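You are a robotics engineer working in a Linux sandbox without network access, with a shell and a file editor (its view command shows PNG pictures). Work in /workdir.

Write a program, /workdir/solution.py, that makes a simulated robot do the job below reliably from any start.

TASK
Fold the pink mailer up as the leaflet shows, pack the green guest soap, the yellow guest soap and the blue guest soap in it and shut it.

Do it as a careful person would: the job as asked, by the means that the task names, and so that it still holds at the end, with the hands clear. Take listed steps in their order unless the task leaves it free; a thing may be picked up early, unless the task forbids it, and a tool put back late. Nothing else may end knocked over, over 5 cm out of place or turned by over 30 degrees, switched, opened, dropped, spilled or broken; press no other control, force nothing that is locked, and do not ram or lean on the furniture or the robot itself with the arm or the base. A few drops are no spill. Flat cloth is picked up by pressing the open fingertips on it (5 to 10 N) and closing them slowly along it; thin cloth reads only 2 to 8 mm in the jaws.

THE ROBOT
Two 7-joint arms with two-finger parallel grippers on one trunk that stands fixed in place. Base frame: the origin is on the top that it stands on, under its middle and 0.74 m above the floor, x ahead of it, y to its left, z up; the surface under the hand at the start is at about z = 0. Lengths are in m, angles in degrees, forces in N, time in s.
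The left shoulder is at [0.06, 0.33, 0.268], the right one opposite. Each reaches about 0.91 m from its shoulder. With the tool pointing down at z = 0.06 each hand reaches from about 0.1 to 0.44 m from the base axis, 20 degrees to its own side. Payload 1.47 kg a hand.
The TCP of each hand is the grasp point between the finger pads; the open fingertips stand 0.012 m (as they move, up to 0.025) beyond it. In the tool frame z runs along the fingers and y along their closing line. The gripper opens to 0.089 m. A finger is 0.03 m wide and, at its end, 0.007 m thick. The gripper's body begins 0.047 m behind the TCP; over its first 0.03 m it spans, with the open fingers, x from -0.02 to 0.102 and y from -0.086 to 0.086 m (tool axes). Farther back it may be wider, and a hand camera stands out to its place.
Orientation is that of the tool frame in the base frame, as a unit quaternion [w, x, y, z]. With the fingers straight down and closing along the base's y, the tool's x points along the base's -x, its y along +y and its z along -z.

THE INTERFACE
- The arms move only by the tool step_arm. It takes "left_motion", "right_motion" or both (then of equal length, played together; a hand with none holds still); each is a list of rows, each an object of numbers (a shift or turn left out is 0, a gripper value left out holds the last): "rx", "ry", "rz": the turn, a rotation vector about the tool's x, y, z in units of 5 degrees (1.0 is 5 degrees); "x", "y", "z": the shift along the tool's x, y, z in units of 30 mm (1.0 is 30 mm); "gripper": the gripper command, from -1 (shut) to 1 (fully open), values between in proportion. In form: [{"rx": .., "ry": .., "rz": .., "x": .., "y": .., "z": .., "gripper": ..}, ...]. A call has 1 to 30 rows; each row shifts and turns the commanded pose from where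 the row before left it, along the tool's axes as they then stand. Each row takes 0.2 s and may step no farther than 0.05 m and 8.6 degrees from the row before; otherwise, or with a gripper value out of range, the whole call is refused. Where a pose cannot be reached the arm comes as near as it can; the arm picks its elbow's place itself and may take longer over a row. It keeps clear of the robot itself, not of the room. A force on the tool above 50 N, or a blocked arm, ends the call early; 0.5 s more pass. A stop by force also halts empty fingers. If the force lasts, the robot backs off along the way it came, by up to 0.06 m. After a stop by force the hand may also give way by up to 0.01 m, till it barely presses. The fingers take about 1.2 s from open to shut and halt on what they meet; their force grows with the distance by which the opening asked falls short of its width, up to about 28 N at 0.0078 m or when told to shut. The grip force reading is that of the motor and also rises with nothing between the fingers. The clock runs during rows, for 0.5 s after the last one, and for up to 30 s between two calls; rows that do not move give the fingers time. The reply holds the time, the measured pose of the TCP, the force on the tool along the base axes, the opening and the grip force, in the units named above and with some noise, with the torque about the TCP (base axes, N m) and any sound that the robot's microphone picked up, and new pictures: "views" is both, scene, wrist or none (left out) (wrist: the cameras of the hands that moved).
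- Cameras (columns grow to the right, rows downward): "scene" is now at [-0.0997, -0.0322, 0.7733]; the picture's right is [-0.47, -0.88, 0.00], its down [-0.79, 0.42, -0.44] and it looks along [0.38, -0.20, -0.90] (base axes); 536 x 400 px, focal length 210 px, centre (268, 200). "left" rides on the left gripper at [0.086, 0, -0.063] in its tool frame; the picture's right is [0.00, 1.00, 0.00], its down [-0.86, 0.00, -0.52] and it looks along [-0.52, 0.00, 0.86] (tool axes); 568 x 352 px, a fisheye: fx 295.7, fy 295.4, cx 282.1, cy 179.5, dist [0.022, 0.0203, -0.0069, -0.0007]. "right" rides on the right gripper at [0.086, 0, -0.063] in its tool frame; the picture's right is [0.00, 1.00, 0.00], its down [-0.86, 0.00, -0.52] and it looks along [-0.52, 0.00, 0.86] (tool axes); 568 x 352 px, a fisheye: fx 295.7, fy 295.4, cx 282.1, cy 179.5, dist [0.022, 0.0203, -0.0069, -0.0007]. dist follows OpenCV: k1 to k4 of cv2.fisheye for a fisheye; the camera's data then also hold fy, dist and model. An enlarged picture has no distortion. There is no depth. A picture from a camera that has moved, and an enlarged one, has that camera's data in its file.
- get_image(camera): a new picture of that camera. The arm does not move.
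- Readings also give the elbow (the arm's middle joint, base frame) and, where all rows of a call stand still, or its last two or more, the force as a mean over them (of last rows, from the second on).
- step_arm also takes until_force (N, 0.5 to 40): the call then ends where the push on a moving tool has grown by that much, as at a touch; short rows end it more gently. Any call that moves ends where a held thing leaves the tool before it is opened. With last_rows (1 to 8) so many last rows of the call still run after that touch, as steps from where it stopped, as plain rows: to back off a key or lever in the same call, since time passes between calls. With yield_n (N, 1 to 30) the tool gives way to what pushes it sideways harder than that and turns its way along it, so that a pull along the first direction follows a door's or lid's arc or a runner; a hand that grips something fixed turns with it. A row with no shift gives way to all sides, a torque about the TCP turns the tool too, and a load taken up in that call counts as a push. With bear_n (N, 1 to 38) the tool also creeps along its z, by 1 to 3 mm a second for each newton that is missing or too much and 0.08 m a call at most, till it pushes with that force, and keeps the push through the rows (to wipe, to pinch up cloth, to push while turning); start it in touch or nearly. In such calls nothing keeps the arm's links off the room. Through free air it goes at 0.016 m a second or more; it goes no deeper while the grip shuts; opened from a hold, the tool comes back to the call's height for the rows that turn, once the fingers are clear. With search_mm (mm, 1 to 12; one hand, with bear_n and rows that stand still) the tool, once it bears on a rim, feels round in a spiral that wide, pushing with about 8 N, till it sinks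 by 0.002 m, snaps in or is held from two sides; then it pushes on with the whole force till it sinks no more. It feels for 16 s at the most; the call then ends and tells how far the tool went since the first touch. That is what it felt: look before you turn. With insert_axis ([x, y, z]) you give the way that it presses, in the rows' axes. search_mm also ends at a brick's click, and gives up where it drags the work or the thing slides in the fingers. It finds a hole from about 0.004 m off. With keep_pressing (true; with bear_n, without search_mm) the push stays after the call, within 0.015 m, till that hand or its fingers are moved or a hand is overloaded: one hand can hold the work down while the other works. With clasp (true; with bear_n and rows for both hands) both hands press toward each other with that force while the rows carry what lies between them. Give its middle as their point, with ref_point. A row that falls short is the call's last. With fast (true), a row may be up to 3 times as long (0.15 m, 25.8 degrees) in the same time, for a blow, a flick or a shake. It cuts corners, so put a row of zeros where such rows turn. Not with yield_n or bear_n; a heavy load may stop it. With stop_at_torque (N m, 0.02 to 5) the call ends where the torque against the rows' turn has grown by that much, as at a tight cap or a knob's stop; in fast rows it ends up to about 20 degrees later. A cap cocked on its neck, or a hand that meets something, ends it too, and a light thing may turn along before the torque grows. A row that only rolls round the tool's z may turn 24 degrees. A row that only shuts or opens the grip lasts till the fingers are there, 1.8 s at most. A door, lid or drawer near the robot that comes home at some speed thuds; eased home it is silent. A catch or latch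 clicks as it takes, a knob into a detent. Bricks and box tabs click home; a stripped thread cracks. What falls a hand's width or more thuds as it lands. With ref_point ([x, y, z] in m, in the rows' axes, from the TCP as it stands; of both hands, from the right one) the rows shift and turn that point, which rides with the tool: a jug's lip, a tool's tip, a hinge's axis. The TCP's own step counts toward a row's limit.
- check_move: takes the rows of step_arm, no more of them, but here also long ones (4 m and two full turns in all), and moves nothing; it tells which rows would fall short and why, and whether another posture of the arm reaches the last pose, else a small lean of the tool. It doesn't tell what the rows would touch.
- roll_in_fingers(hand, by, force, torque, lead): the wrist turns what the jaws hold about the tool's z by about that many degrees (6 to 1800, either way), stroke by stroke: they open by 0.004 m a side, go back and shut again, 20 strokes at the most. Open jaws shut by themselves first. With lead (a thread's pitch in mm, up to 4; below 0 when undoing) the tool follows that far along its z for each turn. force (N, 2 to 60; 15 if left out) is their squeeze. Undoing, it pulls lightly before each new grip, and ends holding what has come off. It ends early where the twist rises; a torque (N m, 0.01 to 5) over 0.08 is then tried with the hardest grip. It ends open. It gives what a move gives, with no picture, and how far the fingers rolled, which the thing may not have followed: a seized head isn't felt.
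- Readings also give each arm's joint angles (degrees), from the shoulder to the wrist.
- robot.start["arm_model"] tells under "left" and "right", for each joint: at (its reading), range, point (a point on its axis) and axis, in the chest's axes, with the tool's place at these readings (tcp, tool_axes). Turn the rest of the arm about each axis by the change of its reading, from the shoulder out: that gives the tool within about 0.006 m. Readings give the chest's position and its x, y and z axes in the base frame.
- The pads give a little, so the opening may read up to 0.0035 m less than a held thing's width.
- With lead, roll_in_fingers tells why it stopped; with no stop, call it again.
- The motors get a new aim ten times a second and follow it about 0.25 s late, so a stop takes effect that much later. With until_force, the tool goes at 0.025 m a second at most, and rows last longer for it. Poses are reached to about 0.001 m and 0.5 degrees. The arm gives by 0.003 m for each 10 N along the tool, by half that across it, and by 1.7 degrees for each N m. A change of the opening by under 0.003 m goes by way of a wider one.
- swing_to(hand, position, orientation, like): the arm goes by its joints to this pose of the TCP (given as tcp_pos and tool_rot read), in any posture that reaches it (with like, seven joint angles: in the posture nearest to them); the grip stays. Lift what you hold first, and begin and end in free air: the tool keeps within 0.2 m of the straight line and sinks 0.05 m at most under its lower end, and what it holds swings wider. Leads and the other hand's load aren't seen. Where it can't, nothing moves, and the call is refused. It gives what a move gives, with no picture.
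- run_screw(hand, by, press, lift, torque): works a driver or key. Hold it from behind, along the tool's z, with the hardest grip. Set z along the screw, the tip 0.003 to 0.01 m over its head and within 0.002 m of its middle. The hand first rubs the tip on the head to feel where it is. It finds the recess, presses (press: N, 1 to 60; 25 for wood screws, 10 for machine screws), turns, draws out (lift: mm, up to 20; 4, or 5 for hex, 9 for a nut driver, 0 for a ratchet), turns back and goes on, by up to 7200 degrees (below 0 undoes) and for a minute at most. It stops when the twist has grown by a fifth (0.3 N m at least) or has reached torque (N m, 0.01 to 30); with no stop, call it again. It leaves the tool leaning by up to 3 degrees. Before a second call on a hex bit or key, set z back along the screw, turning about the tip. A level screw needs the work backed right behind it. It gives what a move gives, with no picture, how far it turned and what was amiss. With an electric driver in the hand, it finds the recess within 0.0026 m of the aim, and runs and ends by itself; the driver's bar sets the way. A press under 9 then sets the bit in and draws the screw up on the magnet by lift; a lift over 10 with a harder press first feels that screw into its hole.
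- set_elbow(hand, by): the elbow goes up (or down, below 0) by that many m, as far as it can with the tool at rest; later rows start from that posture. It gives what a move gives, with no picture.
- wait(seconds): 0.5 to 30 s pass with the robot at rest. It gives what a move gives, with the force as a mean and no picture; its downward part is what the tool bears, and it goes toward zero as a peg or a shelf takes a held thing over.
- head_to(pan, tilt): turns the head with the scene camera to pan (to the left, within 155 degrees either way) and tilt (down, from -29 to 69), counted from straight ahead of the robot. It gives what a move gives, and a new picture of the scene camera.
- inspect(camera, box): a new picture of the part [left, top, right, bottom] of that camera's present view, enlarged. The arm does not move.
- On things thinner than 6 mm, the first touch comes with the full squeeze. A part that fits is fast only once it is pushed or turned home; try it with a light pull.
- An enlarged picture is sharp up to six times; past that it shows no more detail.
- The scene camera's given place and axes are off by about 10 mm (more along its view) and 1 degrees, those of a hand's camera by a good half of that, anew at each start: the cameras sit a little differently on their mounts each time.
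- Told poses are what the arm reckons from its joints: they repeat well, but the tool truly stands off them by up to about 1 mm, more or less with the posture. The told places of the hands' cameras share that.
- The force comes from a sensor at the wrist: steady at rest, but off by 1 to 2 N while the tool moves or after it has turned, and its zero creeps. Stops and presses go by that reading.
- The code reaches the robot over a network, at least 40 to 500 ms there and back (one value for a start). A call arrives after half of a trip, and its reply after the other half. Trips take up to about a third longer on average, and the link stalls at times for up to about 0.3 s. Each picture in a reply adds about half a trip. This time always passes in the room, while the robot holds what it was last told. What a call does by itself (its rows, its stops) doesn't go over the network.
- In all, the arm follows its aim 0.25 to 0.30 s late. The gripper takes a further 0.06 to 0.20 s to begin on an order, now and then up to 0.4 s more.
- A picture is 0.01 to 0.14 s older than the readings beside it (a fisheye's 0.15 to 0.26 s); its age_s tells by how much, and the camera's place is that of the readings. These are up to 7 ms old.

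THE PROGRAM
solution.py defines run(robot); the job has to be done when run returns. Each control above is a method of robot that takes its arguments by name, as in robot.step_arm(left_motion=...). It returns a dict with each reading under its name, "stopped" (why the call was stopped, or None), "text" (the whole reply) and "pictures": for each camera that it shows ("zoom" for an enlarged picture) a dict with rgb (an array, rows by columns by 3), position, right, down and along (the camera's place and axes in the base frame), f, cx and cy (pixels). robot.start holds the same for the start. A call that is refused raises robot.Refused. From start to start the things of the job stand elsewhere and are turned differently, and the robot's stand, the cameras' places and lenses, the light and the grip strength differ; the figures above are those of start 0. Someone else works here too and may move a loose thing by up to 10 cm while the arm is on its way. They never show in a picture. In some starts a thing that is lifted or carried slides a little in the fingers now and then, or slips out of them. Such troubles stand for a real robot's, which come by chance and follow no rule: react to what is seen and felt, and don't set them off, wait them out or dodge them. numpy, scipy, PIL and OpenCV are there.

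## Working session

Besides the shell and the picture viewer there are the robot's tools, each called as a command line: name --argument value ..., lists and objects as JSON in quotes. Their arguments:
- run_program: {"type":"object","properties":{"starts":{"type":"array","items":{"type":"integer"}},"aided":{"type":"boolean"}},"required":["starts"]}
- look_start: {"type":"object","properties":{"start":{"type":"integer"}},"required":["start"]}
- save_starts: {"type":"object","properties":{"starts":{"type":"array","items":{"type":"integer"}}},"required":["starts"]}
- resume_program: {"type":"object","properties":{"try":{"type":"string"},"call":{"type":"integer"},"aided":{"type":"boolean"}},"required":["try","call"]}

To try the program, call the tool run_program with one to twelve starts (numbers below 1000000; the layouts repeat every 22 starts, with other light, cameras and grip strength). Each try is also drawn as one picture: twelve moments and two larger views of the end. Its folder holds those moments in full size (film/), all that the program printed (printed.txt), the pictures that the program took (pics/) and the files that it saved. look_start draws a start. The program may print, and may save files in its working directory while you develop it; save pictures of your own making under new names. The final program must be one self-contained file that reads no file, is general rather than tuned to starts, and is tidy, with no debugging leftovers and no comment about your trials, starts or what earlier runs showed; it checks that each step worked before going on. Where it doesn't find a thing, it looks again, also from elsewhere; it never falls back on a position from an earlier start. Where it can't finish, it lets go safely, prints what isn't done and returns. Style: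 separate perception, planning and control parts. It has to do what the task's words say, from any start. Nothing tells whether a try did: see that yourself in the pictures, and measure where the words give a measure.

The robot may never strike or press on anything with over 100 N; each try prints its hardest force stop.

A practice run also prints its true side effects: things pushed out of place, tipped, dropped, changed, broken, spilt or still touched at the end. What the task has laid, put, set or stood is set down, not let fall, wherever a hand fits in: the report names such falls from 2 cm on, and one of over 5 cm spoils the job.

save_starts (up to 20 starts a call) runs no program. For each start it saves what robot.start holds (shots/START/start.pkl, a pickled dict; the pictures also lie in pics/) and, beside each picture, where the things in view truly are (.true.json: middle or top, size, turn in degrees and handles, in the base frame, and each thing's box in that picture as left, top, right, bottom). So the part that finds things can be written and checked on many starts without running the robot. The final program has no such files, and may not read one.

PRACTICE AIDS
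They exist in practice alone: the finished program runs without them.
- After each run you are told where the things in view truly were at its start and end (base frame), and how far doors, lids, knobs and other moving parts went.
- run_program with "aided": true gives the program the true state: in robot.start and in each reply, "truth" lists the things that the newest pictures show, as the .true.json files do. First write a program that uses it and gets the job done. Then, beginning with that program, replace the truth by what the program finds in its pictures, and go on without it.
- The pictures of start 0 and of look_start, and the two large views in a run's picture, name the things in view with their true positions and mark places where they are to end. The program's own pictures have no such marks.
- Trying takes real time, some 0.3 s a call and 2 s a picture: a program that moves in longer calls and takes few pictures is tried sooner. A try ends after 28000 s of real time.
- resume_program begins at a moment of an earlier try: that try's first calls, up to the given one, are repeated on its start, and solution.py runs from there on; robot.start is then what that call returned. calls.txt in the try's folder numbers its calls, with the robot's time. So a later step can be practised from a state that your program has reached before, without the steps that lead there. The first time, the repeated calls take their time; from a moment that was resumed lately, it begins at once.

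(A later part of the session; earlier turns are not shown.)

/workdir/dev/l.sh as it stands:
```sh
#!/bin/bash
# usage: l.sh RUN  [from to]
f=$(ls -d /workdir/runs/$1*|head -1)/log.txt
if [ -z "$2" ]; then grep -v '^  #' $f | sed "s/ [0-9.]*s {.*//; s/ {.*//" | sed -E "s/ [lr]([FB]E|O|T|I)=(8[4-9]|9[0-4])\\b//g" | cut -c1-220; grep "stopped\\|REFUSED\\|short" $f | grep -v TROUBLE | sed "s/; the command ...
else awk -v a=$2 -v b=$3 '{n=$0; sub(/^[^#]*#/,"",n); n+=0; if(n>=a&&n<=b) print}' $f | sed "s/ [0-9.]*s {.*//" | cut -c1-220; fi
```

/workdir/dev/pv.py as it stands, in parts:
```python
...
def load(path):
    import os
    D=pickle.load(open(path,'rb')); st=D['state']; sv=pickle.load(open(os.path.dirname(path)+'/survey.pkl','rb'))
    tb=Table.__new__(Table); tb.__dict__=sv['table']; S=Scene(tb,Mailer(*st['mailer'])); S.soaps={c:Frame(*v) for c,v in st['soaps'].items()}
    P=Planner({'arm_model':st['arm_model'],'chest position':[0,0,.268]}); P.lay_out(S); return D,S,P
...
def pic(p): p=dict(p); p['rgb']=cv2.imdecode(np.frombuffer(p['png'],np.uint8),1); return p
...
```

```bash
cd /workdir; cat src/c_planning.py | tail -n +331
```

```text
        if edge < flat + 265:
            flat = max(flat, edge - 175)
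        self.stations["flat"] = Frame(flat, 10 * aside, AHEAD.yaw)
        for name, x, y, from_edge, lane, half_width, from_things in (
                ("lid", 215, 100, 70, 100, 120, 178), ("front", 255, 15, 40, 15, 120, 95),
                (-self.lead, 275, 90, 25, -60, 30, 92), (self.lead, 275, -55, 25, 95, 30, 92),
                ("shut", 275, 130, 25, 130, 110, 80)):
            x = min(x, edge - from_edge, table.free_ahead(lane * aside, half_width) - from_things)
            self.stations[name] = Frame(x, y * aside, AHEAD.yaw)

    def leeway(self, side, joints):
        """How far postures are from the mast, the other arm, where walls may stand and what the joints allow."""
        arm = self.arms[side]
        points, axes, _ = arm.forward(joints)
        (*_, upper, elbow, wrist, _, hand, _), axes = points.swapaxes(0, 1), axes.swapaxes(0, 1)
        links = np.array([upper, elbow + 50 * axes[3], elbow - 50 * axes[3], *np.linspace(elbow, wrist, 5)[1:-1],
                          wrist + 30 * axes[5], wrist - 30 * axes[5], hand])[..., :2]
        room = [(links - self.low).min(2), (self.high - links).min(2), np.linalg.norm(links, axis=2) - 15,
                215 - side * links[..., 1]]
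        return np.minimum(np.min(room, (0, 1)) - 50, 4 * arm.play(joints))

    def way_in(self, side, pose):
        """From a gate on the arm's own side, where it can swing freely, round its base to above a pose."""
        base = BASE[side]
        radius, heading = np.linalg.norm(pose[:2] - base), bearing(pose[:2] - base)
        twist, gate = wrap(pose[3] - heading), 10 * side
        stages = np.linspace([280, gate, CRUISE, gate + np.clip(twist, -140, 140), 0, 0, pose[6]],
                             [radius, heading, max(CRUISE, pose[2]), heading + twist, *pose[4:]],
                             2 + int(abs(gate - heading) / 12))
        return [np.array([*(base + spin(heading)[:, 0] * radius), *rest]) for radius, heading, *rest in stages]

    def rehearse(self, side, path):
        """The best posture at the gate for the way in, along a path and out again."""
        trip = self.way_in(side, path[0]) + path + self.way_in(side, path[-1])[::-1]
        return self.best_posture(side, sampled(trip, 45, 15))

    def best_posture(self, side, poses):
        """The least leeway on the way through some poses, and the posture at the first that leaves most of it."""
        arm = self.arms[side]
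        first, reached = arm.postures(poses[0], SWIVELS)
        joints, least = first.copy(), np.where(reached, 30.0, -100)
        for pose in poses:
            going = least > -40
            if going.any():
                joints[going], reached = arm.follow(joints[going], pose)
                least[going] = np.where(reached, np.minimum(least[going], self.leeway(side, joints[going])), -100)
        least[1:] = np.minimum(least[1:], least[:-1] + 5)           # a swing may end a little short of its swivel
        best = np.argmax(least - 0.1 * abs(SWIVELS - 20))
        return least[best], first[best]

    def is_free(self, side, path, margin=4):
        points = np.vstack([hand_points(pose) for pose in sampled(self.way_in(side, path[0]) + path, 40, 20)])
        room = min(self.scene.room_around(points, BERTH).min(), self.scene.to_soaps(points).min())
        return room > margin and self.rehearse(side, path)[0] > 0

    def turning_places(self):
        """Places in the middle of the table by way of which the flat blank can be turned round."""
        x = min(self.scene.table.high[0] - 75, 250)
        return [Frame(*([x - back, y] - spin(yaw) @ BLANK_MIDDLE), yaw)
                for back in (0, 40, 80) for y in (0, -70, 70) for yaw in range(0, 360, 10)]

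    def likely_clasps(self, start, goal):
        """The clasps that, by a rough test, have room all the way from one place to another."""
        scene, table = self.scene, self.scene.table
        stages = [start.toward(goal, part) for part in np.linspace(0, 1, 7)]
        corners = np.array([stage.placed(BLANK_CORNERS) for stage in stages])
        room = np.minimum(table.at(table.to_thing, corners), scene.to_soaps(corners)).min(1)
        if room.min() < min(10, room[0] - 1):
            return []
        tips = np.stack([stage.placed(CLASPS * [1, 1, 0]) for stage in stages], 2)
        arms = tips[..., :2] - POSTS[1:, None]
        reach, across = np.linalg.norm(arms, axis=-1), (tips[:, 0] - tips[:, 1])[:, None]
        apart = (arms[..., 0] * across[..., 1] - arms[..., 1] * across[..., 0]) / reach
        beyond = (arms * across[..., :2]).sum(-1) / reach * [[-1], [1]]
        good = ((reach > 105) & (reach < 580) & (arms[..., 0] > 0.15 * reach) & (np.maximum(apart, beyond) > 110)
                & (scene.room_around(tips + [0, 0, 80]) > 30))
        return CLASPS[good.all((1, 2))]

    def leans(self, side, spot, stages):
        """The leans at which a finger at that spot keeps its wrist off the arm's base and spares the table's edge."""
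        for lean in (0, 12, -12, 22, -22, 32, -32):
            path = [edge_finger(spot, 90, lean, stage, 8) for stage in stages]
            if (all(np.linalg.norm(drawn_back(pose, 300)[:2] - BASE[side]) > 240 for pose in path)
                    and self.scene.table.spares_edge(path)):
                yield lean

    def clasping_fingers(self, spots, stages):
        """A finger of each hand that can stay at its spot on the blank's edge through those stages, or None."""
        leans, fingers = [list(self.leans(side, spot, stages)) for side, spot in zip(NAME, spots)], {}
        for side, spot, choice in zip(NAME, spots, leans if all(leans) else ()):
            for lean, camera in itertools.product(choice, (90 * side, -90 * side)):
                fingers[side] = functools.partial(edge_finger, spot, camera, lean)
                if self.is_free(side, finger_path(fingers[side], stages)):
                    break
            else:
                return None
        return fingers or None

    def next_slide(self, station):
        """The stages and the two fingers of the first in the shortest series of slides to a station."""
        mailer, count = self.scene.mailer, itertools.count()
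        if lid_chord(mailer.folds) > 8:
            return slide(mailer, mailer, station), {side: functools.partial(tuck_finger, side) for side in NAME}

        def slides_from(start, cost, first):
            for goal in unreached:
                if abs(wrap(goal.yaw - start.yaw)) < 85:
                    left = (goal is not station) * (0.5 + goal.off(station, 400) / 400)
                    heapq.heappush(queue, (cost + left, next(count), cost + 1, start, goal, first))

        queue, unreached = [], [station, *self.turning_places()]
        slides_from(mailer, 0, None)
        while queue:
            *_, cost, start, goal, first = heapq.heappop(queue)
            for spots in self.likely_clasps(start, goal) if goal in unreached else ():
                stages = slide(mailer, start, goal)
                fingers = self.clasping_fingers(spots, stages)
                if fingers:
                    if goal is station:
                        return first or (stages, fingers)
                    unreached.remove(goal)
                    slides_from(goal, cost, first or (stages, fingers))
                    break
        raise Trouble("there is no room to slide the blank")

    def in_the_way(self, soap, margin=25):
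        """Whether a soap lies where the unfolded mailer will be or pass."""
        mailer, points = self.scene.mailer, soap.placed(block_points((-35, 35), (-22.5, 22.5), (0, 0)))
        places = [self.stations[name] for name in ("lid", "front", LEFT, RIGHT)]
        if abs(wrap(mailer.yaw - AHEAD.yaw)) > 85:
            places += self.turning_places()[:36:2]
        if lid_slope(mailer.folds) < 30:
            places += slide(mailer, mailer, self.stations["flat"])
        return Mailer(0, 0, 0).distance(np.vstack([place.local(points) for place in places])).min() < margin

    def _passes(self, colour, grasp, stages, gap):
        """Whether hand and soap keep clear through the stages, each a place of the soap and its lift."""
        scene = self.scene
        hand = np.vstack([hand_points(grasp.pose(soap, lift, gap)) for soap, lift in stages])
        load = [soap.placed(block_points((-35, 35), (-22.5, 22.5), (lift, lift + 20))) for soap, lift in stages if lift > 9]
        points = np.vstack([hand, *load])
        near = points[(np.linalg.norm(points[:, :2] - scene.mailer.xy, axis=1) < 280) & (points[:, 2] < 210)]
        return (min(scene.room_around(points).min(), scene.room_around(hand, BERTH).min()) > 8
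                and scene.to_soaps(points, colour).min() > 2
                and (scene.mailer.distance(near) > np.where(near[:, 2] > 20, 11, 2.5)).all())

    def nearer_side(self, place):
        return min(NAME, key=lambda side: np.linalg.norm(place.xy - BASE[side]))

    def grasps(self, colour, soap, quarters, leans):
        sides = [self.nearer_side(soap)] + [-self.nearer_side(soap)] * (abs(soap.xy[1]) < 200).item()
        choices = [Grasp(side, quarter, lean) for side, lean, quarter in itertools.product(sides, leans, quarters)]
        for grasp in sorted(choices, key=lambda grasp: self.failures.count((colour, grasp.kind))):
            for grasp.open in (grasp.open, grasp.width + 9):
                if self._passes(colour, grasp, [(soap, 0), (soap, 9)], grasp.open):
                    if self.rehearse(grasp.side, [grasp.pose(soap, 0, grasp.open)])[0] > 4:
                        yield grasp
                    break

    def route(self, colour, grasp, ending):
        """A short, low and clear way for a soap round the arm's base and on through the stages of `ending`, or None."""
        soap, base = self.scene.soaps[colour], BASE[grasp.side]

        def polar(place, lift):
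            heading = bearing(place.xy - base)
            return np.array([np.linalg.norm(place.xy - base), heading, wrap(place.yaw + 90 * grasp.quarter - heading), lift])

        def stage(node):
            radius, heading, twist, lift = origin + cell * node
            return Frame(*(base + spin(heading)[:, 0] * radius), heading + twist - 90 * grasp.quarter), lift

        def is_clear(node):
            return self._passes(colour, grasp, [stage(node)], grasp.width)

        origin, cell = polar(soap, LOW_LIFT), np.array([20, 4, 15, HIGH_LIFT - LOW_LIFT])
        goal, steps = np.round((polar(*ending[0]) - origin) / cell), np.array(list(itertools.product((-1, 0, 1), repeat=4)))
        queue, seen = [(0, 0, [(0, 0, 0, 0)])], set()
        while queue and len(seen) < 1500:
            _, cost, nodes = heapq.heappop(queue)
            last = nodes[-1]
            if last in seen or cost and is_clear(last) and not is_clear(np.mean(nodes[-2:], 0)):
                continue
            seen.add(last)
            if cost and not is_clear(last):
                continue
            if (last == goal).all():
                stages = [(soap, 0), (soap, LOW_LIFT), *map(stage, nodes[1:-1]), *ending]
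                path = [grasp.pose(place, lift, grasp.tight) for place, lift in stages]
                return path if self.rehearse(grasp.side, path)[0] > 0 else None
            for node in last + steps[last[3] + steps[:, 3] >= 0]:
                spent = cost + np.linalg.norm(node - last) + 0.3 * node[3] ** 2
                heapq.heappush(queue, (spent + 3 * np.linalg.norm(node - goal), spent, nodes + [tuple(node)]))
        return None

    def packing(self, colour):
        """A grasp and a path that take a soap to a free place in the box, or None."""
        mailer, soaps = self.scene.mailer, self.scene.soaps
        others = [mailer.local(soap.xy)[0] for name, soap in soaps.items() if name != colour and is_packed(mailer, soap)]
        slot = max(SLOTS, key=lambda X: min([abs(X - other) for other in others] + [45]))
        for grasp in self.grasps(colour, soaps[colour], (0, 2), (15,)):
            ending = [(Frame(*mailer.point(X, Y)[:2], mailer.yaw - 90 - 90 * grasp.quarter), lift)
                      for X, Y, lift in ((140 * grasp.side, -20, HIGH_LIFT), (slot, -10, HIGH_LIFT),
                                         (slot, SLOT_Y - 2, HIGH_LIFT), (slot, SLOT_Y, 3))]
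            path = self.route(colour, grasp, ending)
            if path:
                return grasp, path
        return None

    def parking_spots(self, colour, grasp):
        """Spots out of the mailer's way where a grasp can leave a soap, and from where it can be packed."""
        scene, table, soap, base = self.scene, self.scene.table, self.scene.soaps[colour], BASE[grasp.side]
        spots = [(Frame(*(base + spin(heading)[:, 0] * radius), heading + twist), twist)
                 for radius in (180, 210, 250, 290, 330, 370) for heading in range(-100, 101, 5)
                 for twist in range(-180, 180, 45 if radius > 240 else 180)]
        spots.sort(key=lambda entry: entry[0].off(soap, 10) + 120 * abs(sin(entry[1])))
        for spot, twist in spots:
            if (table.at(table.inset, spot.xy) > 42 and table.at(table.to_thing, spot.xy) > 65
                    and spot.off(soap, 35) > 30 and scene.to_soaps(spot.point(0, 0), colour) > 50
                    and np.linalg.norm(drawn_back(grasp.pose(spot, 0, 0), 250)[:2] - base) > 235
                    and not self.in_the_way(spot, 37) and self._passes(colour, grasp, [(spot, 0)], grasp.width + 12)
                    and self.rehearse(grasp.side, [grasp.pose(spot, 0, grasp.open)])[0] > 4
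                    and any(self.grasps(colour, spot, (0 if abs(twist) <= 90 else 2,), (15,)))):
                yield spot

    def parking(self, colour):
        """A grasp and a path that set a soap aside, or None."""
        for grasp in self.grasps(colour, self.scene.soaps[colour], (0, 2, 1, 3), (0, 15, -15, 22, -22, 30, -30, -42)):
            for spot in itertools.islice(self.parking_spots(colour, grasp), 0, 15, 3):
                path = self.route(colour, grasp, [(spot, LOW_LIFT), (spot, 0)])
                if path:
                    return grasp, path
        return None
```

```bash
cd /workdir; ls runs | tail -40; dev/l.sh 088_start5 365 400 | cut -c1-260
```

```text
082_start16
083_start16
084_start16
085_start16
086_start16
087_start1
087_start16
087_start9
088_start0
088_start12
088_start14
088_start19
088_start3
088_start5
088_start7
088_start9
089_start12
089_start19
089_start7
089_start9
090_start19
091_start9
092_start19
093_start12
093_start19
093_start7
093_start9
094_start19
095_start10
095_start11
095_start13
095_start15
095_start17
095_start18
095_start2
095_start20
095_start21
095_start4
095_start6
095_start8
  #365 step_ t789 l[-336.9,99.4,250.6] F[0,0,0] g0.0 r[226.4,99.5,249.5] F[0,0,-1] g0.0 
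  #366 swing t792 l[-295.0,68.3,329.8] F[0,0,0] g0.0 r[226.5,99.5,249.5] F[0,0,-1] g0.0 
  #367 swing t796 l[-295.0,68.2,329.9] F[0,0,0] g0.0 r[185.3,68.0,330.1] F[0,0,-1] g0.0 
LOOK #371 (239,-54,-89.2) F=89 B=90 L=6 lFE=-12 lBE=-13 rFE=-13 rBE=-14
ACT #371 fold_ears [-1]
  #372 step_ t800 l[-292.7,70.8,329.9] F[0,0,0] g0.0 r[186.4,63.5,325.6] F[0,0,0] g76.9 
  #373 swing t803 l[-292.7,70.7,329.9] F[0,0,0] g0.0 r[229.7,93.6,249.7] F[0,0,-1] g88.8 
  #374 step_ t805 l[-292.7,70.8,329.8] F[0,0,0] g0.0 r[75.9,-20.4,249.7] F[0,1,0] g88.8 
  #375 step_ t807 l[-292.8,70.8,329.9] F[0,0,0] g0.0 r[76.2,-20.0,56.8] F[0,0,0] g88.8 
  #377 step_ t810 l[-292.7,70.8,329.9] F[0,0,0] g0.0 r[75.9,-20.3,249.8] F[0,0,-1] g88.8 
  #378 step_ t813 l[-292.7,70.7,329.9] F[0,0,0] g0.0 r[229.0,94.2,249.8] F[0,0,-1] g88.8 
  #379 step_ t814 l[-292.7,70.7,329.8] F[0,0,0] g0.0 r[229.6,93.5,250.7] F[1,0,-1] g47.2 
  #380 swing t818 l[-292.7,70.7,329.9] F[0,0,0] g0.0 r[187.6,63.3,330.3] F[0,0,-1] g0.0 
LOOK #384 (274,-52,-85.4) F=90 B=74 L=27 lFE=-12 lBE=-13 rFE=-13 rBE=-14
ACT #384 carry [[235.0, -55.0]]
  #385 step_ t822 l[-288.9,54.6,329.9] F[0,0,0] g0.0 r[190.0,15.8,330.2] F[0,0,-1] g36.0 
  #386 swing t823 l[-289.0,54.5,329.9] F[0,0,0] g0.0 r[233.4,43.3,249.8] F[0,0,-1] g36.0 
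  #387 step_ t826 l[-289.0,54.5,329.9] F[0,0,-1] g0.0 r[0.2,37.6,249.7] F[0,0,-1] g36.0 
  #388 step_ t827 l[-289.0,54.5,329.8] F[0,0,-1] g0.0 r[0.6,37.7,249.8] F[0,0,-1] g36.0 
  #390 step_ t828 l[-289.0,54.5,329.9] F[0,1,0] g0.0 r[0.5,38.4,204.2] F[0,0,0] g36.0 
  #391 step_ t830 l[-289.0,54.5,329.9] F[0,0,0] g0.0 r[0.2,43.3,174.8] F[0,0,0] g36.0 
  #392 step_ t831 l[-288.9,54.6,329.9] F[0,0,-1] g0.0 r[0.2,43.4,174.8] F[0,0,0] g2.6 
  #393 step_ t834 l[-289.0,54.5,329.9] F[0,0,0] g0.0 r[2.8,4.2,176.3] F[0,1,1] g2.6 
  #394 step_ t835 l[-288.9,54.6,329.9] F[0,0,0] g0.0 r[3.0,4.3,174.6] F[0,0,-1] g30.0 
  #395 step_ t836 l[-288.9,54.6,329.8] F[0,0,0] g0.0 r[2.7,-3.6,219.8] F[0,0,-1] g30.0 
  #396 step_ t838 l[-288.9,54.6,329.9] F[0,0,0] g0.0 r[2.4,-3.7,250.0] F[0,0,-1] g30.0 
  #397 step_ t840 l[-289.0,54.5,329.9] F[0,0,0] g0.0 r[233.5,42.5,249.7] F[0,0,-1] g30.0 
  #398 step_ t842 l[-289.0,54.5,329.9] F[0,0,0] g0.0 r[233.2,42.6,249.9] F[0,0,-1] g0.0 
  #399 swing t844 l[-289.0,54.5,329.9] F[0,0,0] g0.0 r[190.1,15.5,329.9] F[0,0,-1] g0.0 
```

```bash
cd /workdir; grep -n "class Scene" -A400 src/b_perception.py
```

```text
337:class Scene:
338-    """All that is known of the things: the table's map, the mailer and the soaps by colour."""
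339-
340-    def __init__(self, table, mailer):
341-        self.table, self.mailer, self.soaps = table, mailer, {}
342-
343-    def room_around(self, points, berth=0):
344-        """How near each point comes to the mast, the arms' bases and the strange things on the table."""
345-        x, y, z = np.moveaxis(points, -1, 0)
346-        mast, base = np.hypot(x, y), np.hypot(x - POSTS[1, 0], abs(y) - POSTS[1, 1])
347-        table = self.table
348-        return np.min([mast - 18, np.maximum(mast - 51, z - 80),
349-                       np.max([abs(x - 30) - 55, abs(y) - 25, abs(z - 90) - 12], 0),
350-                       base - 66 - berth, np.maximum(base - 115, abs(z - 270) - 80),
351-                       np.maximum(table.at(table.to_thing, points), (z - table.at(table.height, points)) / 2)], 0)
352-
353-    def to_soaps(self, points, but=None):
354-        others = [soap_distance(soap, points) for colour, soap in self.soaps.items() if colour != but]
355-        return np.min(others + [np.full(points.shape[:-1], 1000)], 0)
356-
357-
358-class Eyes:
359-    """Takes the pictures and keeps the scene up to date."""
360-
361-    def __init__(self, call):
362-        self.call, self.errors, self.scene = call, {}, None
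363-        self.overview, self.backdrops = None, []
364-
365-    def _view(self, camera, picture):
366-        view = View(camera, picture)
367-        view.correct(self.errors.get(camera, np.zeros(7)))
368-        for earlier, blank in self.backdrops:
369-            if np.linalg.norm(view.place - earlier.place) < 5:
370-                view.discount(earlier, blank)
371-        return view
372-
373-    def picture(self, camera):
374-        return self._view(camera, self.call("get_image", camera=camera)["pictures"][camera])
375-
376-    def turn_head(self):
377-        self.overview = self._view("scene", self.call("head_to", pan=0, tilt=69)["pictures"]["scene"])
378-
379-    def close_up(self, *mailers):
380-        """The part of the scene camera's view where the mailer may be, enlarged."""
381-        corners = self.overview.pixels(np.vstack([part for mailer in mailers for part in outlines(mailer.panel_frames())]))
382-        size = np.array(self.overview.pink.shape[::-1]) - 1
383-        half = size / 2 * min(1, ((np.ptp(corners, axis=0) + 0.22 * self.overview.focal) / size).max())
384-        middle = np.clip((corners.min(0) + corners.max(0)) / 2, half, size - half)
385-        box = np.int32([middle - half, middle + half]).ravel().tolist()
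386-        return self._view("scene", self.call("inspect", camera="scene", box=box)["pictures"]["zoom"])
387-
388-    def all_views(self):
389-        return [self.picture(camera) for camera in (*NAME.values(), "scene")]
390-
391-    def survey(self, views):
392-        """From several rounds of views: the cameras' errors, the blank, the soaps and the table's map."""
393-        blank = find_flat_blank(views[-3:])
394-        sharp = [view for view in views if view.camera != "scene"] + [self.close_up(blank)]
395-        self.errors, blank = calibrate(sharp, blank)
396-        for view in views:
397-            view.correct(self.errors[view.camera])
398-        self.scene, self.backdrops = Scene(Table(views, blank), blank), [(view, blank) for view in views[-3:]]
399-        self.find_soaps(sharp)
400-        self.scene.table.mark_things(self.scene.soaps.values())
401-
402-    def find_soaps(self, views):
403-        """Looks for every soap all over the mat."""
404-        table = self.scene.table
405-        for colour in SOAPS:
406-            soap = find_soap(views, colour, table.CELLS[table.inset > 8])
407-            if soap and table.at(table.inset, soap.xy) > 8:
408-                self.scene.soaps[colour] = soap
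409-
410-    def look(self, expected):
411-        """Finds the mailer and the soaps anew; tells whether the mailer was recognised."""
412-        views, shapes = self.all_views(), (expected, self.scene.mailer)
413-        place = search_mailer(views, shapes, self.scene.table.free_spots(64))
414-        expected, before = (shape.moved(place) for shape in shapes)
415-        sharp = views[:2] + [self.close_up(before, expected)]
416-        found = read_folds(sharp, before, expected)
417-        self.find_soaps(sharp)
418-        if is_recognised(sharp, found):
419-            self.scene.mailer = found
420-        return self.scene.mailer is found
421-
422-    def confirm(self, camera):
423-        """A last glance before a hand lands: the mailer must still be where it was."""
424-        views, mailer = [self.picture(camera)], self.scene.mailer
425-        score, found = place_mailer(views, mailer)
426-        if found.off(mailer) > 12 and overlap(views, mailer) < 0.9 * score:
427-            raise Trouble("the mailer is no longer where it was")
428-
429-    def confirm_soap(self, camera, colour):
430-        """The soap as seen from right above it."""
431-        soap = self.scene.soaps.pop(colour)
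432-        found = find_soap([self.picture(camera)], colour, soap.xy + block_points((-11, 11), (-11, 11)))
433-        if found:
434-            found.yaw = soap.yaw + wrap(2 * (found.yaw - soap.yaw)) / 2
435-            self.scene.soaps[colour] = found
436-        if not found or found.off(soap, 35) > 16:
437-            raise Trouble(f"the {colour} soap is no longer where it was")
438-        return found
```

```bash
cd /workdir; ls runs/088_start5 | head -80 | tr '\n' ' '; ls runs/088_start5/film | tr '\n' ' '; cat dev/show.py; grep -n "^LOOK\|^TRUE\|^ACT\|^TROUBLE" runs/088_start5/log.txt | tail -32 | cut -c1-200; cat runs/088_start5/printed.txt
```

```text
0030_look.pkl 0036_confirm_soap.pkl 0055_look.pkl 0063_confirm.pkl 0080_look.pkl 0086_confirm.pkl 0100_look.pkl 0107_confirm.pkl 0124_look.pkl 0130_confirm.pkl 0148_look.pkl 0154_confirm.pkl 0172_look.pkl 0177_confirm.pkl 0201_look.pkl 0208_confirm.pkl 0224_look.pkl 0228_confirm.pkl 0248_look.pkl 0253_confirm.pkl 0267_look.pkl 0276_confirm.pkl 0297_look.pkl 0302_confirm.pkl 0325_look.pkl 0330_confirm.pkl 0344_look.pkl 0348_confirm.pkl 0371_look.pkl 0376_confirm.pkl 0384_look.pkl 0389_confirm.pkl 0403_look.pkl 0408_confirm.pkl calls.txt film film.png log.txt pics printed.txt solution.py survey.pkl 00_0s.png 01_32s.png 02_72s.png 03_124s.png 04_190s.png 05_275s.png 06_365s.png 07_463s.png 08_526s.png 09_625s.png 10_772s.png 11_877s.png exec(open('/workdir/dev/pv.py').read())
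ims=[]
for f in sys.argv[1:]:
    D=pickle.load(open(f,'rb')); r=[cv2.resize(pic(p)['rgb'],(int(p and 568),400 if c=='scene' else 352))[:,:,::-1] for c,p in D['pics'][:3]]; r=[x[-352:] if len(x)==352 else cv2.resize(x,(472,352)) for x in r]; ims.append(np.hstack(r))
w=max(i.shape[1] for i in ims); cv2.imwrite('/tmp/m.png',np.vstack([np.pad(i,((0,0),(0,w-i.shape[1]),(0,0))) for i in ims]))
173:LOOK #201 (105,-10,-89.9) B=32 L=10 2.0s {'g': [72, -491, 104], 'y': [228, -483, 196], 'b': [238, 344, 185]}
174:TRUE      (105,-9,-89.8) B=32 L=8 {'g': [72, -490, -75], 'y': [227, -483, -163], 'b': [236, 346, 5]}
175:ACT #201 clasp [[190.0, -100.0]]
194:LOOK #224 (190,-99,-90.1) B=34 L=7 1.8s {'g': [72, -491, 104], 'y': [228, -483, 196], 'b': [238, 345, 4]}
195:TRUE      (190,-99,-90.2) B=33 L=7 {'g': [72, -490, -75], 'y': [227, -483, -163], 'b': [236, 346, 5]}
196:ACT #224 stand_lid [1]
216:LOOK #248 (189,-98,-90.0) B=68 L=11 1.7s {'g': [72, -490, 104], 'y': [228, -483, 15], 'b': [238, 345, 4]}
217:TRUE      (188,-97,-90.0) B=68 L=8 {'g': [72, -490, -75], 'y': [227, -483, -163], 'b': [236, 346, 5]}
218:ACT #248 carry [[235.0, -15.0]]
233:LOOK #267 (236,-14,-90.1) B=65 L=13 1.7s {'g': [72, -491, 105], 'y': [228, -483, 196], 'b': [238, 344, 184]}
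234:TRUE      (235,-13,-90.0) B=65 L=8 {'g': [72, -490, -75], 'y': [227, -483, -163], 'b': [236, 346, 5]}
235:ACT #267 lift_front [1]
261:LOOK #297 (235,-11,-90.4) F=25 B=67 L=9 1.8s {'g': [73, -491, 104], 'y': [228, -483, 16], 'b': [238, 344, 4]}
262:TRUE      (235,-10,-90.5) F=25 B=67 L=8 {'g': [72, -490, -75], 'y': [227, -483, -163], 'b': [236, 346, 5]}
263:ACT #297 fold_front [1]
287:LOOK #325 (232,-10,-89.7) F=90 B=66 L=10 lFE=-11 rFE=-12 2.8s {'g': [72, -491, 104], 'y': [228, -484, 15], 'b': [238, 345, 4]}
288:TRUE      (232,-9,-89.7) F=90 B=66 L=8 lFE=-11 rFE=-13 {'g': [72, -490, -75], 'y': [227, -483, -163], 'b': [236, 346, 5]}
289:ACT #325 carry [[235.0, -55.0]]
304:LOOK #344 (237,-55,-90.0) F=90 B=68 L=8 lFE=-12 rFE=-13 1.7s {'g': [72, -490, 104], 'y': [228, -482, 16], 'b': [238, 344, 4]}
305:TRUE      (237,-54,-90.0) F=90 B=68 L=8 lFE=-12 rFE=-13 {'g': [72, -490, -75], 'y': [227, -483, -163], 'b': [236, 346, 5]}
306:ACT #344 fold_back [1]
329:LOOK #371 (239,-54,-89.2) F=89 B=90 L=6 lFE=-12 lBE=-13 rFE=-13 rBE=-14 1.8s {'g': [72, -491, 105], 'y': [228, -483, 195], 'b': [238, 344, 4]}
330:TRUE      (238,-53,-89.2) F=89 B=90 L=8 lFE=-12 lBE=-14 rFE=-12 rBE=-14 {'g': [72, -490, -75], 'y': [227, -483, -163], 'b': [236, 346, 5]}
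331:ACT #371 fold_ears [-1]
336:TROUBLE the mailer is no longer where it was [('fold_ears', 1734), ('hold_for_side', 1688), ('hold_down', 1677), ('land', 1608), ('f', 1956), ('confirm', 734)]
341:LOOK #384 (274,-52,-85.4) F=90 B=74 L=27 lFE=-12 lBE=-13 rFE=-13 rBE=-14 1.9s {'g': [72, -491, 105], 'y': [228, -483, 196], 'b': [238, 344, 184]}
342:TRUE      (273,-52,-85.4) F=90 B=74 L=41 lFE=-12 lBE=-11 rFE=-12 rBE=-13 {'g': [72, -490, -75], 'y': [227, -483, -163], 'b': [236, 346, 5]}
343:ACT #384 carry [[235.0, -55.0]]
358:LOOK #403 (235,-55,-89.6) F=90 B=67 L=37 lFE=-12 lBE=-12 rFE=-13 rBE=-14 1.6s {'g': [72, -490, 104], 'y': [228, -481, 196], 'b': [238, 344, 4]}
359:TRUE      (235,-55,-89.7) F=90 B=67 L=37 lFE=-12 lBE=-11 rFE=-12 rBE=-13 {'g': [72, -490, -75], 'y': [227, -483, -163], 'b': [236, 346, 5]}
360:ACT #403 fold_ears [-1]
373:TROUBLE a pose is out of reach [('fold_ears', 1737), ('move', 1394)]
clasp: stopped in row 4 (right hand): the force on the tool passed its limit at 50 N (the readings are from after the stop); the commanded pose is now the measured one
fold ears: the mailer is no longer where it was
fold ears: a pose is out of reach
Not done, nor anything after it: a pose is out of reach.
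      ~~~~^^^^^^^
  File "solution.py", line 1893, in run
    job.hands.let_go()
    ~~~~~~~~~~~~~~~~^^
  File "solution.py", line 1471, in let_go
    self.rise(side)
    ~~~~~~~~~^^^^^^
  File "solution.py", line 1466, in rise
    self.move({side: [shifted(self.aim[side], z=z) for z in (4, 8, 14)] + [at_height(self.aim[side], height)]})
    ~~~~~~~~~^^^^^^^^^^^^^^^^^^^^^^^^^^^^^^^^^^^^^^^^^^^^^^^^^^^^^^^^^^^^^^^^^^^^^^^^^^^^^^^^^^^^^^^^^^^^^^^^^^
  File "solution.py", line 1394, in move
    raise Trouble(reply["stopped"] or "a pose is out of reach")
<run_path>.Trouble: a pose is out of reach
```

```bash
cd /workdir; python3 dev/show.py runs/088_start5/0371_look.pkl runs/088_start5/0376_confirm.pkl runs/088_start5/0384_look.pkl runs/088_start5/0403_look.pkl; python3 - <<'E'
import pickle
for n in ('0371_look','0376_confirm','0384_look','0389_confirm','0403_look'):
    try:
        import sys; sys.path.insert(0,'dev')
        D=pickle.load(open('/workdir/runs/088_start5/%s.pkl'%n,'rb'))
    except Exception as e: print(e); continue
    T=D['truth']; print(n, {k:(v.get('now'), v.get('centre')) for k,v in T.items() if k in ('pink mailer','pink mailer lid','pink mailer back wall','pink mailer tuck flap') or 'leaf' in k})
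E
```

```text
0371_look {'pink mailer': (None, [0.238, -0.053, 0.002]), 'pink mailer tuck flap': (0.2, [0.277, -0.052, 0.176]), 'pink mailer lid': (8.4, [0.285, -0.052, 0.104])}
0376_confirm {'pink mailer': (None, [0.273, -0.052, 0.002]), 'pink mailer lid': (40.8, [0.336, -0.047, 0.097]), 'pink mailer back wall': (63.4, [0.337, -0.047, 0.025]), 'pink mailer tuck flap': (1.1, [0.318, -0.048, 0.168])}
0384_look {'pink mailer': (None, [0.273, -0.052, 0.002]), 'pink mailer tuck flap': (1.1, [0.315, -0.049, 0.168]), 'pink mailer lid': (40.8, [0.335, -0.047, 0.098])}
0389_confirm {'pink mailer': (None, [0.273, -0.052, 0.002]), 'pink mailer tuck flap': (1.1, [0.315, -0.049, 0.168]), 'pink mailer lid': (40.8, [0.335, -0.047, 0.098]), 'pink mailer back wall': (64.3, [0.336, -0.047, 0.026])}
0403_look {'pink mailer': (None, [0.235, -0.055, 0.002]), 'pink mailer tuck flap': (-1.5, [0.277, -0.054, 0.169]), 'pink mailer lid': (37.1, [0.295, -0.054, 0.099])}
```

View /tmp/m.png

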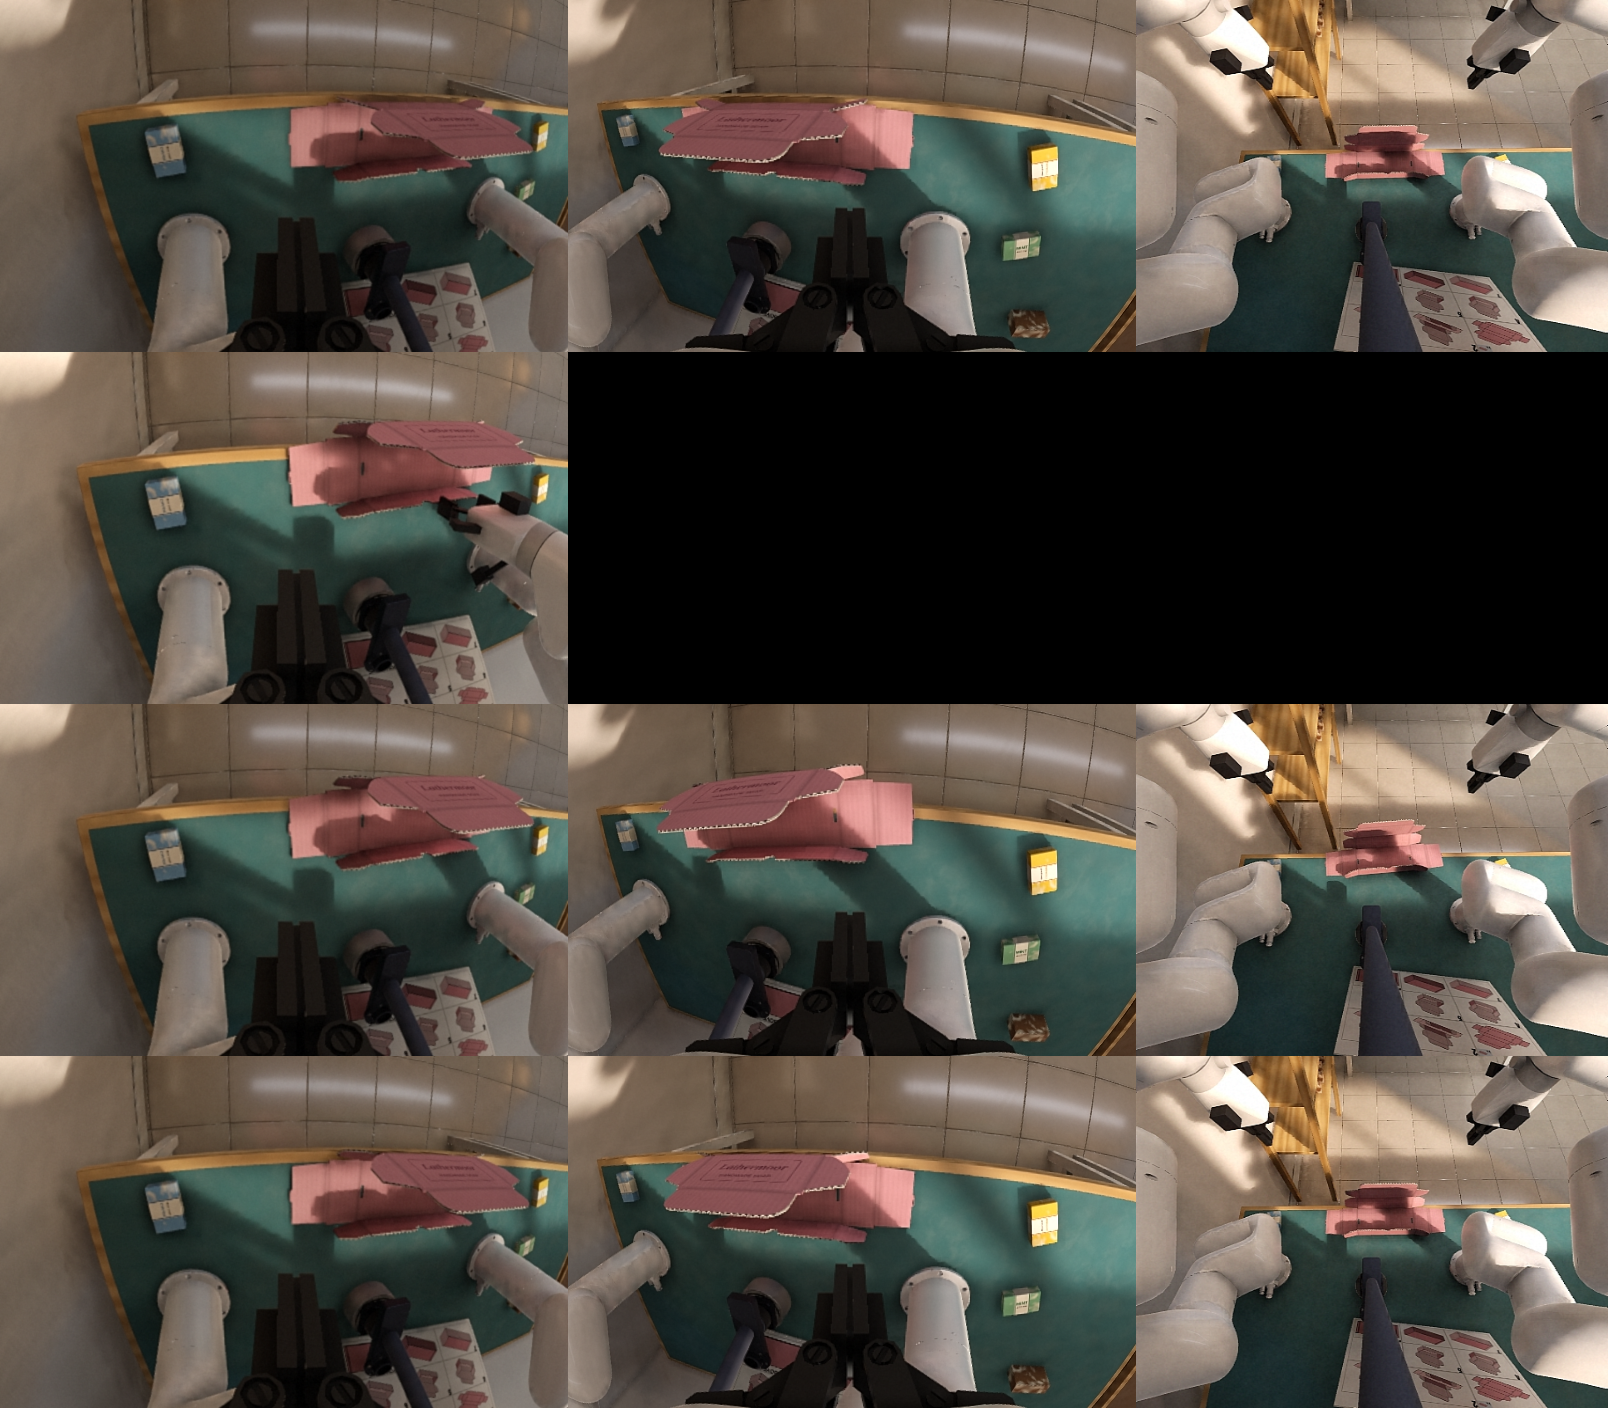

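```bash
cd /workdir; sed -n 1,215p src/a_base.py
```

```text
"""Fold the pink mailer as its leaflet shows, pack the three guest soaps in it and shut it.

Lengths are in mm, angles in degrees and forces in N. The file has five parts: models, perception,
planning, control and the job itself.

A hand's pose is an array of seven numbers: the point between its fingertips (x, y, z), the bearing of its
camera, the lean of its wrist toward x and toward y, and the gap between its fingers.
"""
import functools
import heapq
import itertools
import math
import re

import cv2
import numpy as np
from scipy import ndimage
from scipy.spatial.transform import Rotation

# ======================================================================================================
# Models: geometry, the robot and the things
# ======================================================================================================

LEFT, RIGHT = -1, 1
NAME = {LEFT: "left", RIGHT: "right"}
WIDE = 88.8                                 # gap of the open fingers
PAD = 6.4                                   # thickness of a fingertip
BLADE = 15.0                                # half the width of a fingertip
TO_END, TO_MIDDLE, TO_FRONT = 0, 180, 270   # which way a hand's camera points over the mailer
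BASE = {LEFT: np.array([60, 330]), RIGHT: np.array([60, -330])}
POSTS = np.array([(0, 0), *BASE.values()])  # the mast and the bases of the arms
SOAPS, SOAP_SIZE = ("green", "yellow", "blue"), np.array([70.0, 45.0, 20.0])


class Trouble(Exception):
    """An action did not go as planned."""


class Blocked(Trouble):
    """An arm could not follow its path."""


def sin(angle):
    return math.sin(math.radians(angle))


def cos(angle):
    return math.cos(math.radians(angle))


def wrap(angle):
    return (angle + 180) % 360 - 180


def bearing(vector):
    return math.degrees(math.atan2(vector[1], vector[0]))


def spin(angle):
    return np.array([[cos(angle), -sin(angle)], [sin(angle), cos(angle)]])


def turn(rotation_vector):
    return Rotation.from_rotvec(np.radians(rotation_vector)).as_matrix()


def shifted(pose, xy=(0, 0), z=0):
    return pose + np.array([xy[0], xy[1], z, 0, 0, 0, 0])


def at_height(pose, z):
    return shifted(pose, z=z - pose[2])


def with_gap(pose, gap):
    return np.append(pose[:6], gap)


def finger_reach(gap):
    """How far the fingertips stand beyond the TCP."""
    return float(np.interp(gap, [0, 20, 40, 60, 75, WIDE], [24.5, 25.3, 24.3, 21.2, 17.4, 12.3]))


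def tool_axes(pose):
    c, s = cos(pose[3]), sin(pose[3])
    return turn([-pose[5], pose[4], 0]) @ np.array([[c, s, 0], [s, -c, 0], [0, 0, -1]])


def tcp_of(pose):
    axes = tool_axes(pose)
    return pose[:3] - axes[:, 2] * finger_reach(pose[6]), axes


def drawn_back(pose, distance):
    return pose - np.append(tool_axes(pose)[:, 2] * distance, np.zeros(4))


def pose_change(a, b):
    change = b - a
    change[3] = wrap(change[3])
    return change


def steps_needed(a, b, pace, turn_pace=7):
    change = pose_change(a, b)
    return max(1, math.ceil(np.linalg.norm(change[:3]) / pace), math.ceil(np.linalg.norm(change[3:6]) / turn_pace))


def between(a, b, steps):
    """Even steps from pose a to pose b; the fingers go to their new gap at once."""
    return [with_gap(b - pose_change(a, b) * (1 - k / steps), b[6]) for k in range(1, steps + 1)]


def sampled(path, pace, turn_pace):
    legs = [between(a, b, steps_needed(a, b, pace, turn_pace)) for a, b in zip(path, path[1:])]
    return sum(legs, [path[0]])


def block_points(*limits):
    """A grid of points through a block, given the low and high end along each axis."""
    lines = [np.linspace(low, high, 2 + int((high - low) / 22)) for low, high in limits]
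    return np.stack(np.meshgrid(*lines), -1).reshape(-1, len(limits))


HAND_SHAPES = {}


def hand_points(pose):
    """Points that fill the hand: fingers, knuckles, body, plug and camera."""
    gap = round(pose[6])
    if gap not in HAND_SHAPES:
        half, body = gap / 2, 47.5 + finger_reach(gap)
        points = np.vstack([
            block_points((-BLADE, BLADE), (half, half + PAD), (0, 41)),
            block_points((-8, 8), (half + PAD, half + 13.4), (10, 41)),
            block_points((-14, 14), (half, half + 26), (50, 60)),
            block_points((-7, 7), (40, 50 + 0.39 * gap), (58 + 0.15 * gap, 72 + 0.15 * gap)),
            block_points((-23, 23), (0, 48), (body, body + 30)),
            block_points((-30, 30), (0, 46), (body + 30, body + 75)),
            block_points((-32, 32), (0, 32), (body + 75, body + 220)),
            block_points((-53, -30), (0, 13), (body + 29, body + 75)),
            block_points((30, 80), (0, 10), (body + 45, body + 70)),
            block_points((72, 103), (0, 12), (body + 13, body + 50))])
        HAND_SHAPES[gap] = np.vstack([points * [1, 1, -1], points * [1, -1, -1]])
    return pose[:3] + HAND_SHAPES[gap] @ tool_axes(pose).T


class Frame:
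    """A place and a turn on the table."""

    def __init__(self, x, y, yaw):
        self.xy, self.yaw = np.array([x, y], float), float(yaw)

    def way(self, X, Y):
        return spin(self.yaw) @ [X, Y]

    def point(self, X, Y, z=0):
        return np.append(self.xy + self.way(X, Y), z)

    def placed(self, points):
        return np.concatenate([points[..., :2] @ spin(self.yaw).T + self.xy, points[..., 2:]], -1)

    def local(self, points):
        return np.concatenate([(points[..., :2] - self.xy) @ spin(self.yaw), points[..., 2:]], -1)

    def toward(self, other, part):
        return Frame(*(self.xy + (other.xy - self.xy) * part), self.yaw + wrap(other.yaw - self.yaw) * part)

    def off(self, other, radius=150):
        """How far a point at that radius may lie from where the other frame would put it."""
        return np.linalg.norm(self.xy - other.xy) + radius * abs(math.radians(wrap(self.yaw - other.yaw)))

    def pose(self, side, X, Y, z, camera, out=0, back=0, gap=0, at=(0, 0, 0)):
        """A pose as for the right hand, mirrored for the left one; `at` is the point of the fingers that is meant."""
        pose = np.array([*self.point(side * X, Y, z), self.yaw + 90 + side * (camera - 90),
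                         *self.way(side * out, back), gap])
        if any(at):
            pose[:3] -= tool_axes(pose) @ [at[0], side * at[1], at[2]]
        return pose


def mailer_panels():
    """The flat blank: each panel's parent, a point of its crease, the way to its free edge, and its outline.

    X runs along the box toward the right arm, and Y from the middle of the bottom toward the lid.
    """
    def across(half):
        return half + [(-x, y) for x, y in half[::-1]]

    def along(half):
        return half + [(x, -y) for x, y in half[::-1]]

    panels = {
        "bottom": (None, (0, 0), (0, 1), across([(103.2, -51.5), (103.2, 51.5)])),
        "front": ("bottom", (0, -51.5), (0, -1),
                  across([(100, -51.5), (100, -104.5), (11, -104.5), (8, -97), (3, -94)])),
        "back": ("bottom", (0, 51.5), (0, 1), across([(100, 51.5), (100, 104.5)])),
        "lid": ("back", (0, 104.5), (0, 1), across([(92, 104.5), (92, 204.3)])),
        "tuck": ("lid", (0, 204.3), (0, 1), across([(87.5, 204.3), (86.7, 232), (84.5, 240), (78.5, 247), (69, 250)])),
    }
    ear = [(100, 54.7), (143.5, 54.7), (147, 58), (147, 87.8), (123, 100.7), (100, 102.7)]
    wing = [(92, 107), (103, 110), (114, 118), (126, 131), (135.7, 148), (135.7, 182), (92, 197)]
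    for side in NAME:
        for name, parent, outline in (
                ("front ear", "front", [(x, -y) for x, y in ear]),
                ("back ear", "back", ear),
                ("wing", "lid", wing),
                ("outer", "bottom", along([(103.2, 53), (156.2, 53)])),
                ("top", ("outer", side), along([(156.2, 48.7), (163.2, 48.5)])),
                ("inner", ("top", side), along([(163.2, 48.5), (214.2, 47), (214.2, 10), (217, 8.5)]))):
            panels[name, side] = (parent, (side * outline[0][0], 0), (side, 0), [(side * x, y) for x, y in outline])
    return {name: (parent, crease, out, np.array(outline, float))
            for name, (parent, crease, out, outline) in panels.items()}
```

```bash
cd /workdir; python3 - <<'E'
exec(open('/workdir/dev/pv.py').read())
D=pickle.load(open('runs/088_start5/0376_confirm.pkl','rb'))
im=pic(D['pics'][0][1])['rgb'][:,:,::-1]
cv2.imwrite('/tmp/m.png',cv2.resize(im[40:260,280:568],None,fx=4,fy=4,interpolation=cv2.INTER_CUBIC))
E
sed -n 370,378p runs/088_start5/calls.txt | cut -c1-300
```

```text
370 796.3 s get_image
371 796.7 s inspect
372 799.7 s step_arm
373 803.1 s swing_to
374 805.4 s step_arm
375 807.4 s step_arm
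376 807.5 s get_image
377 810.4 s step_arm
378 813.3 s step_arm
```

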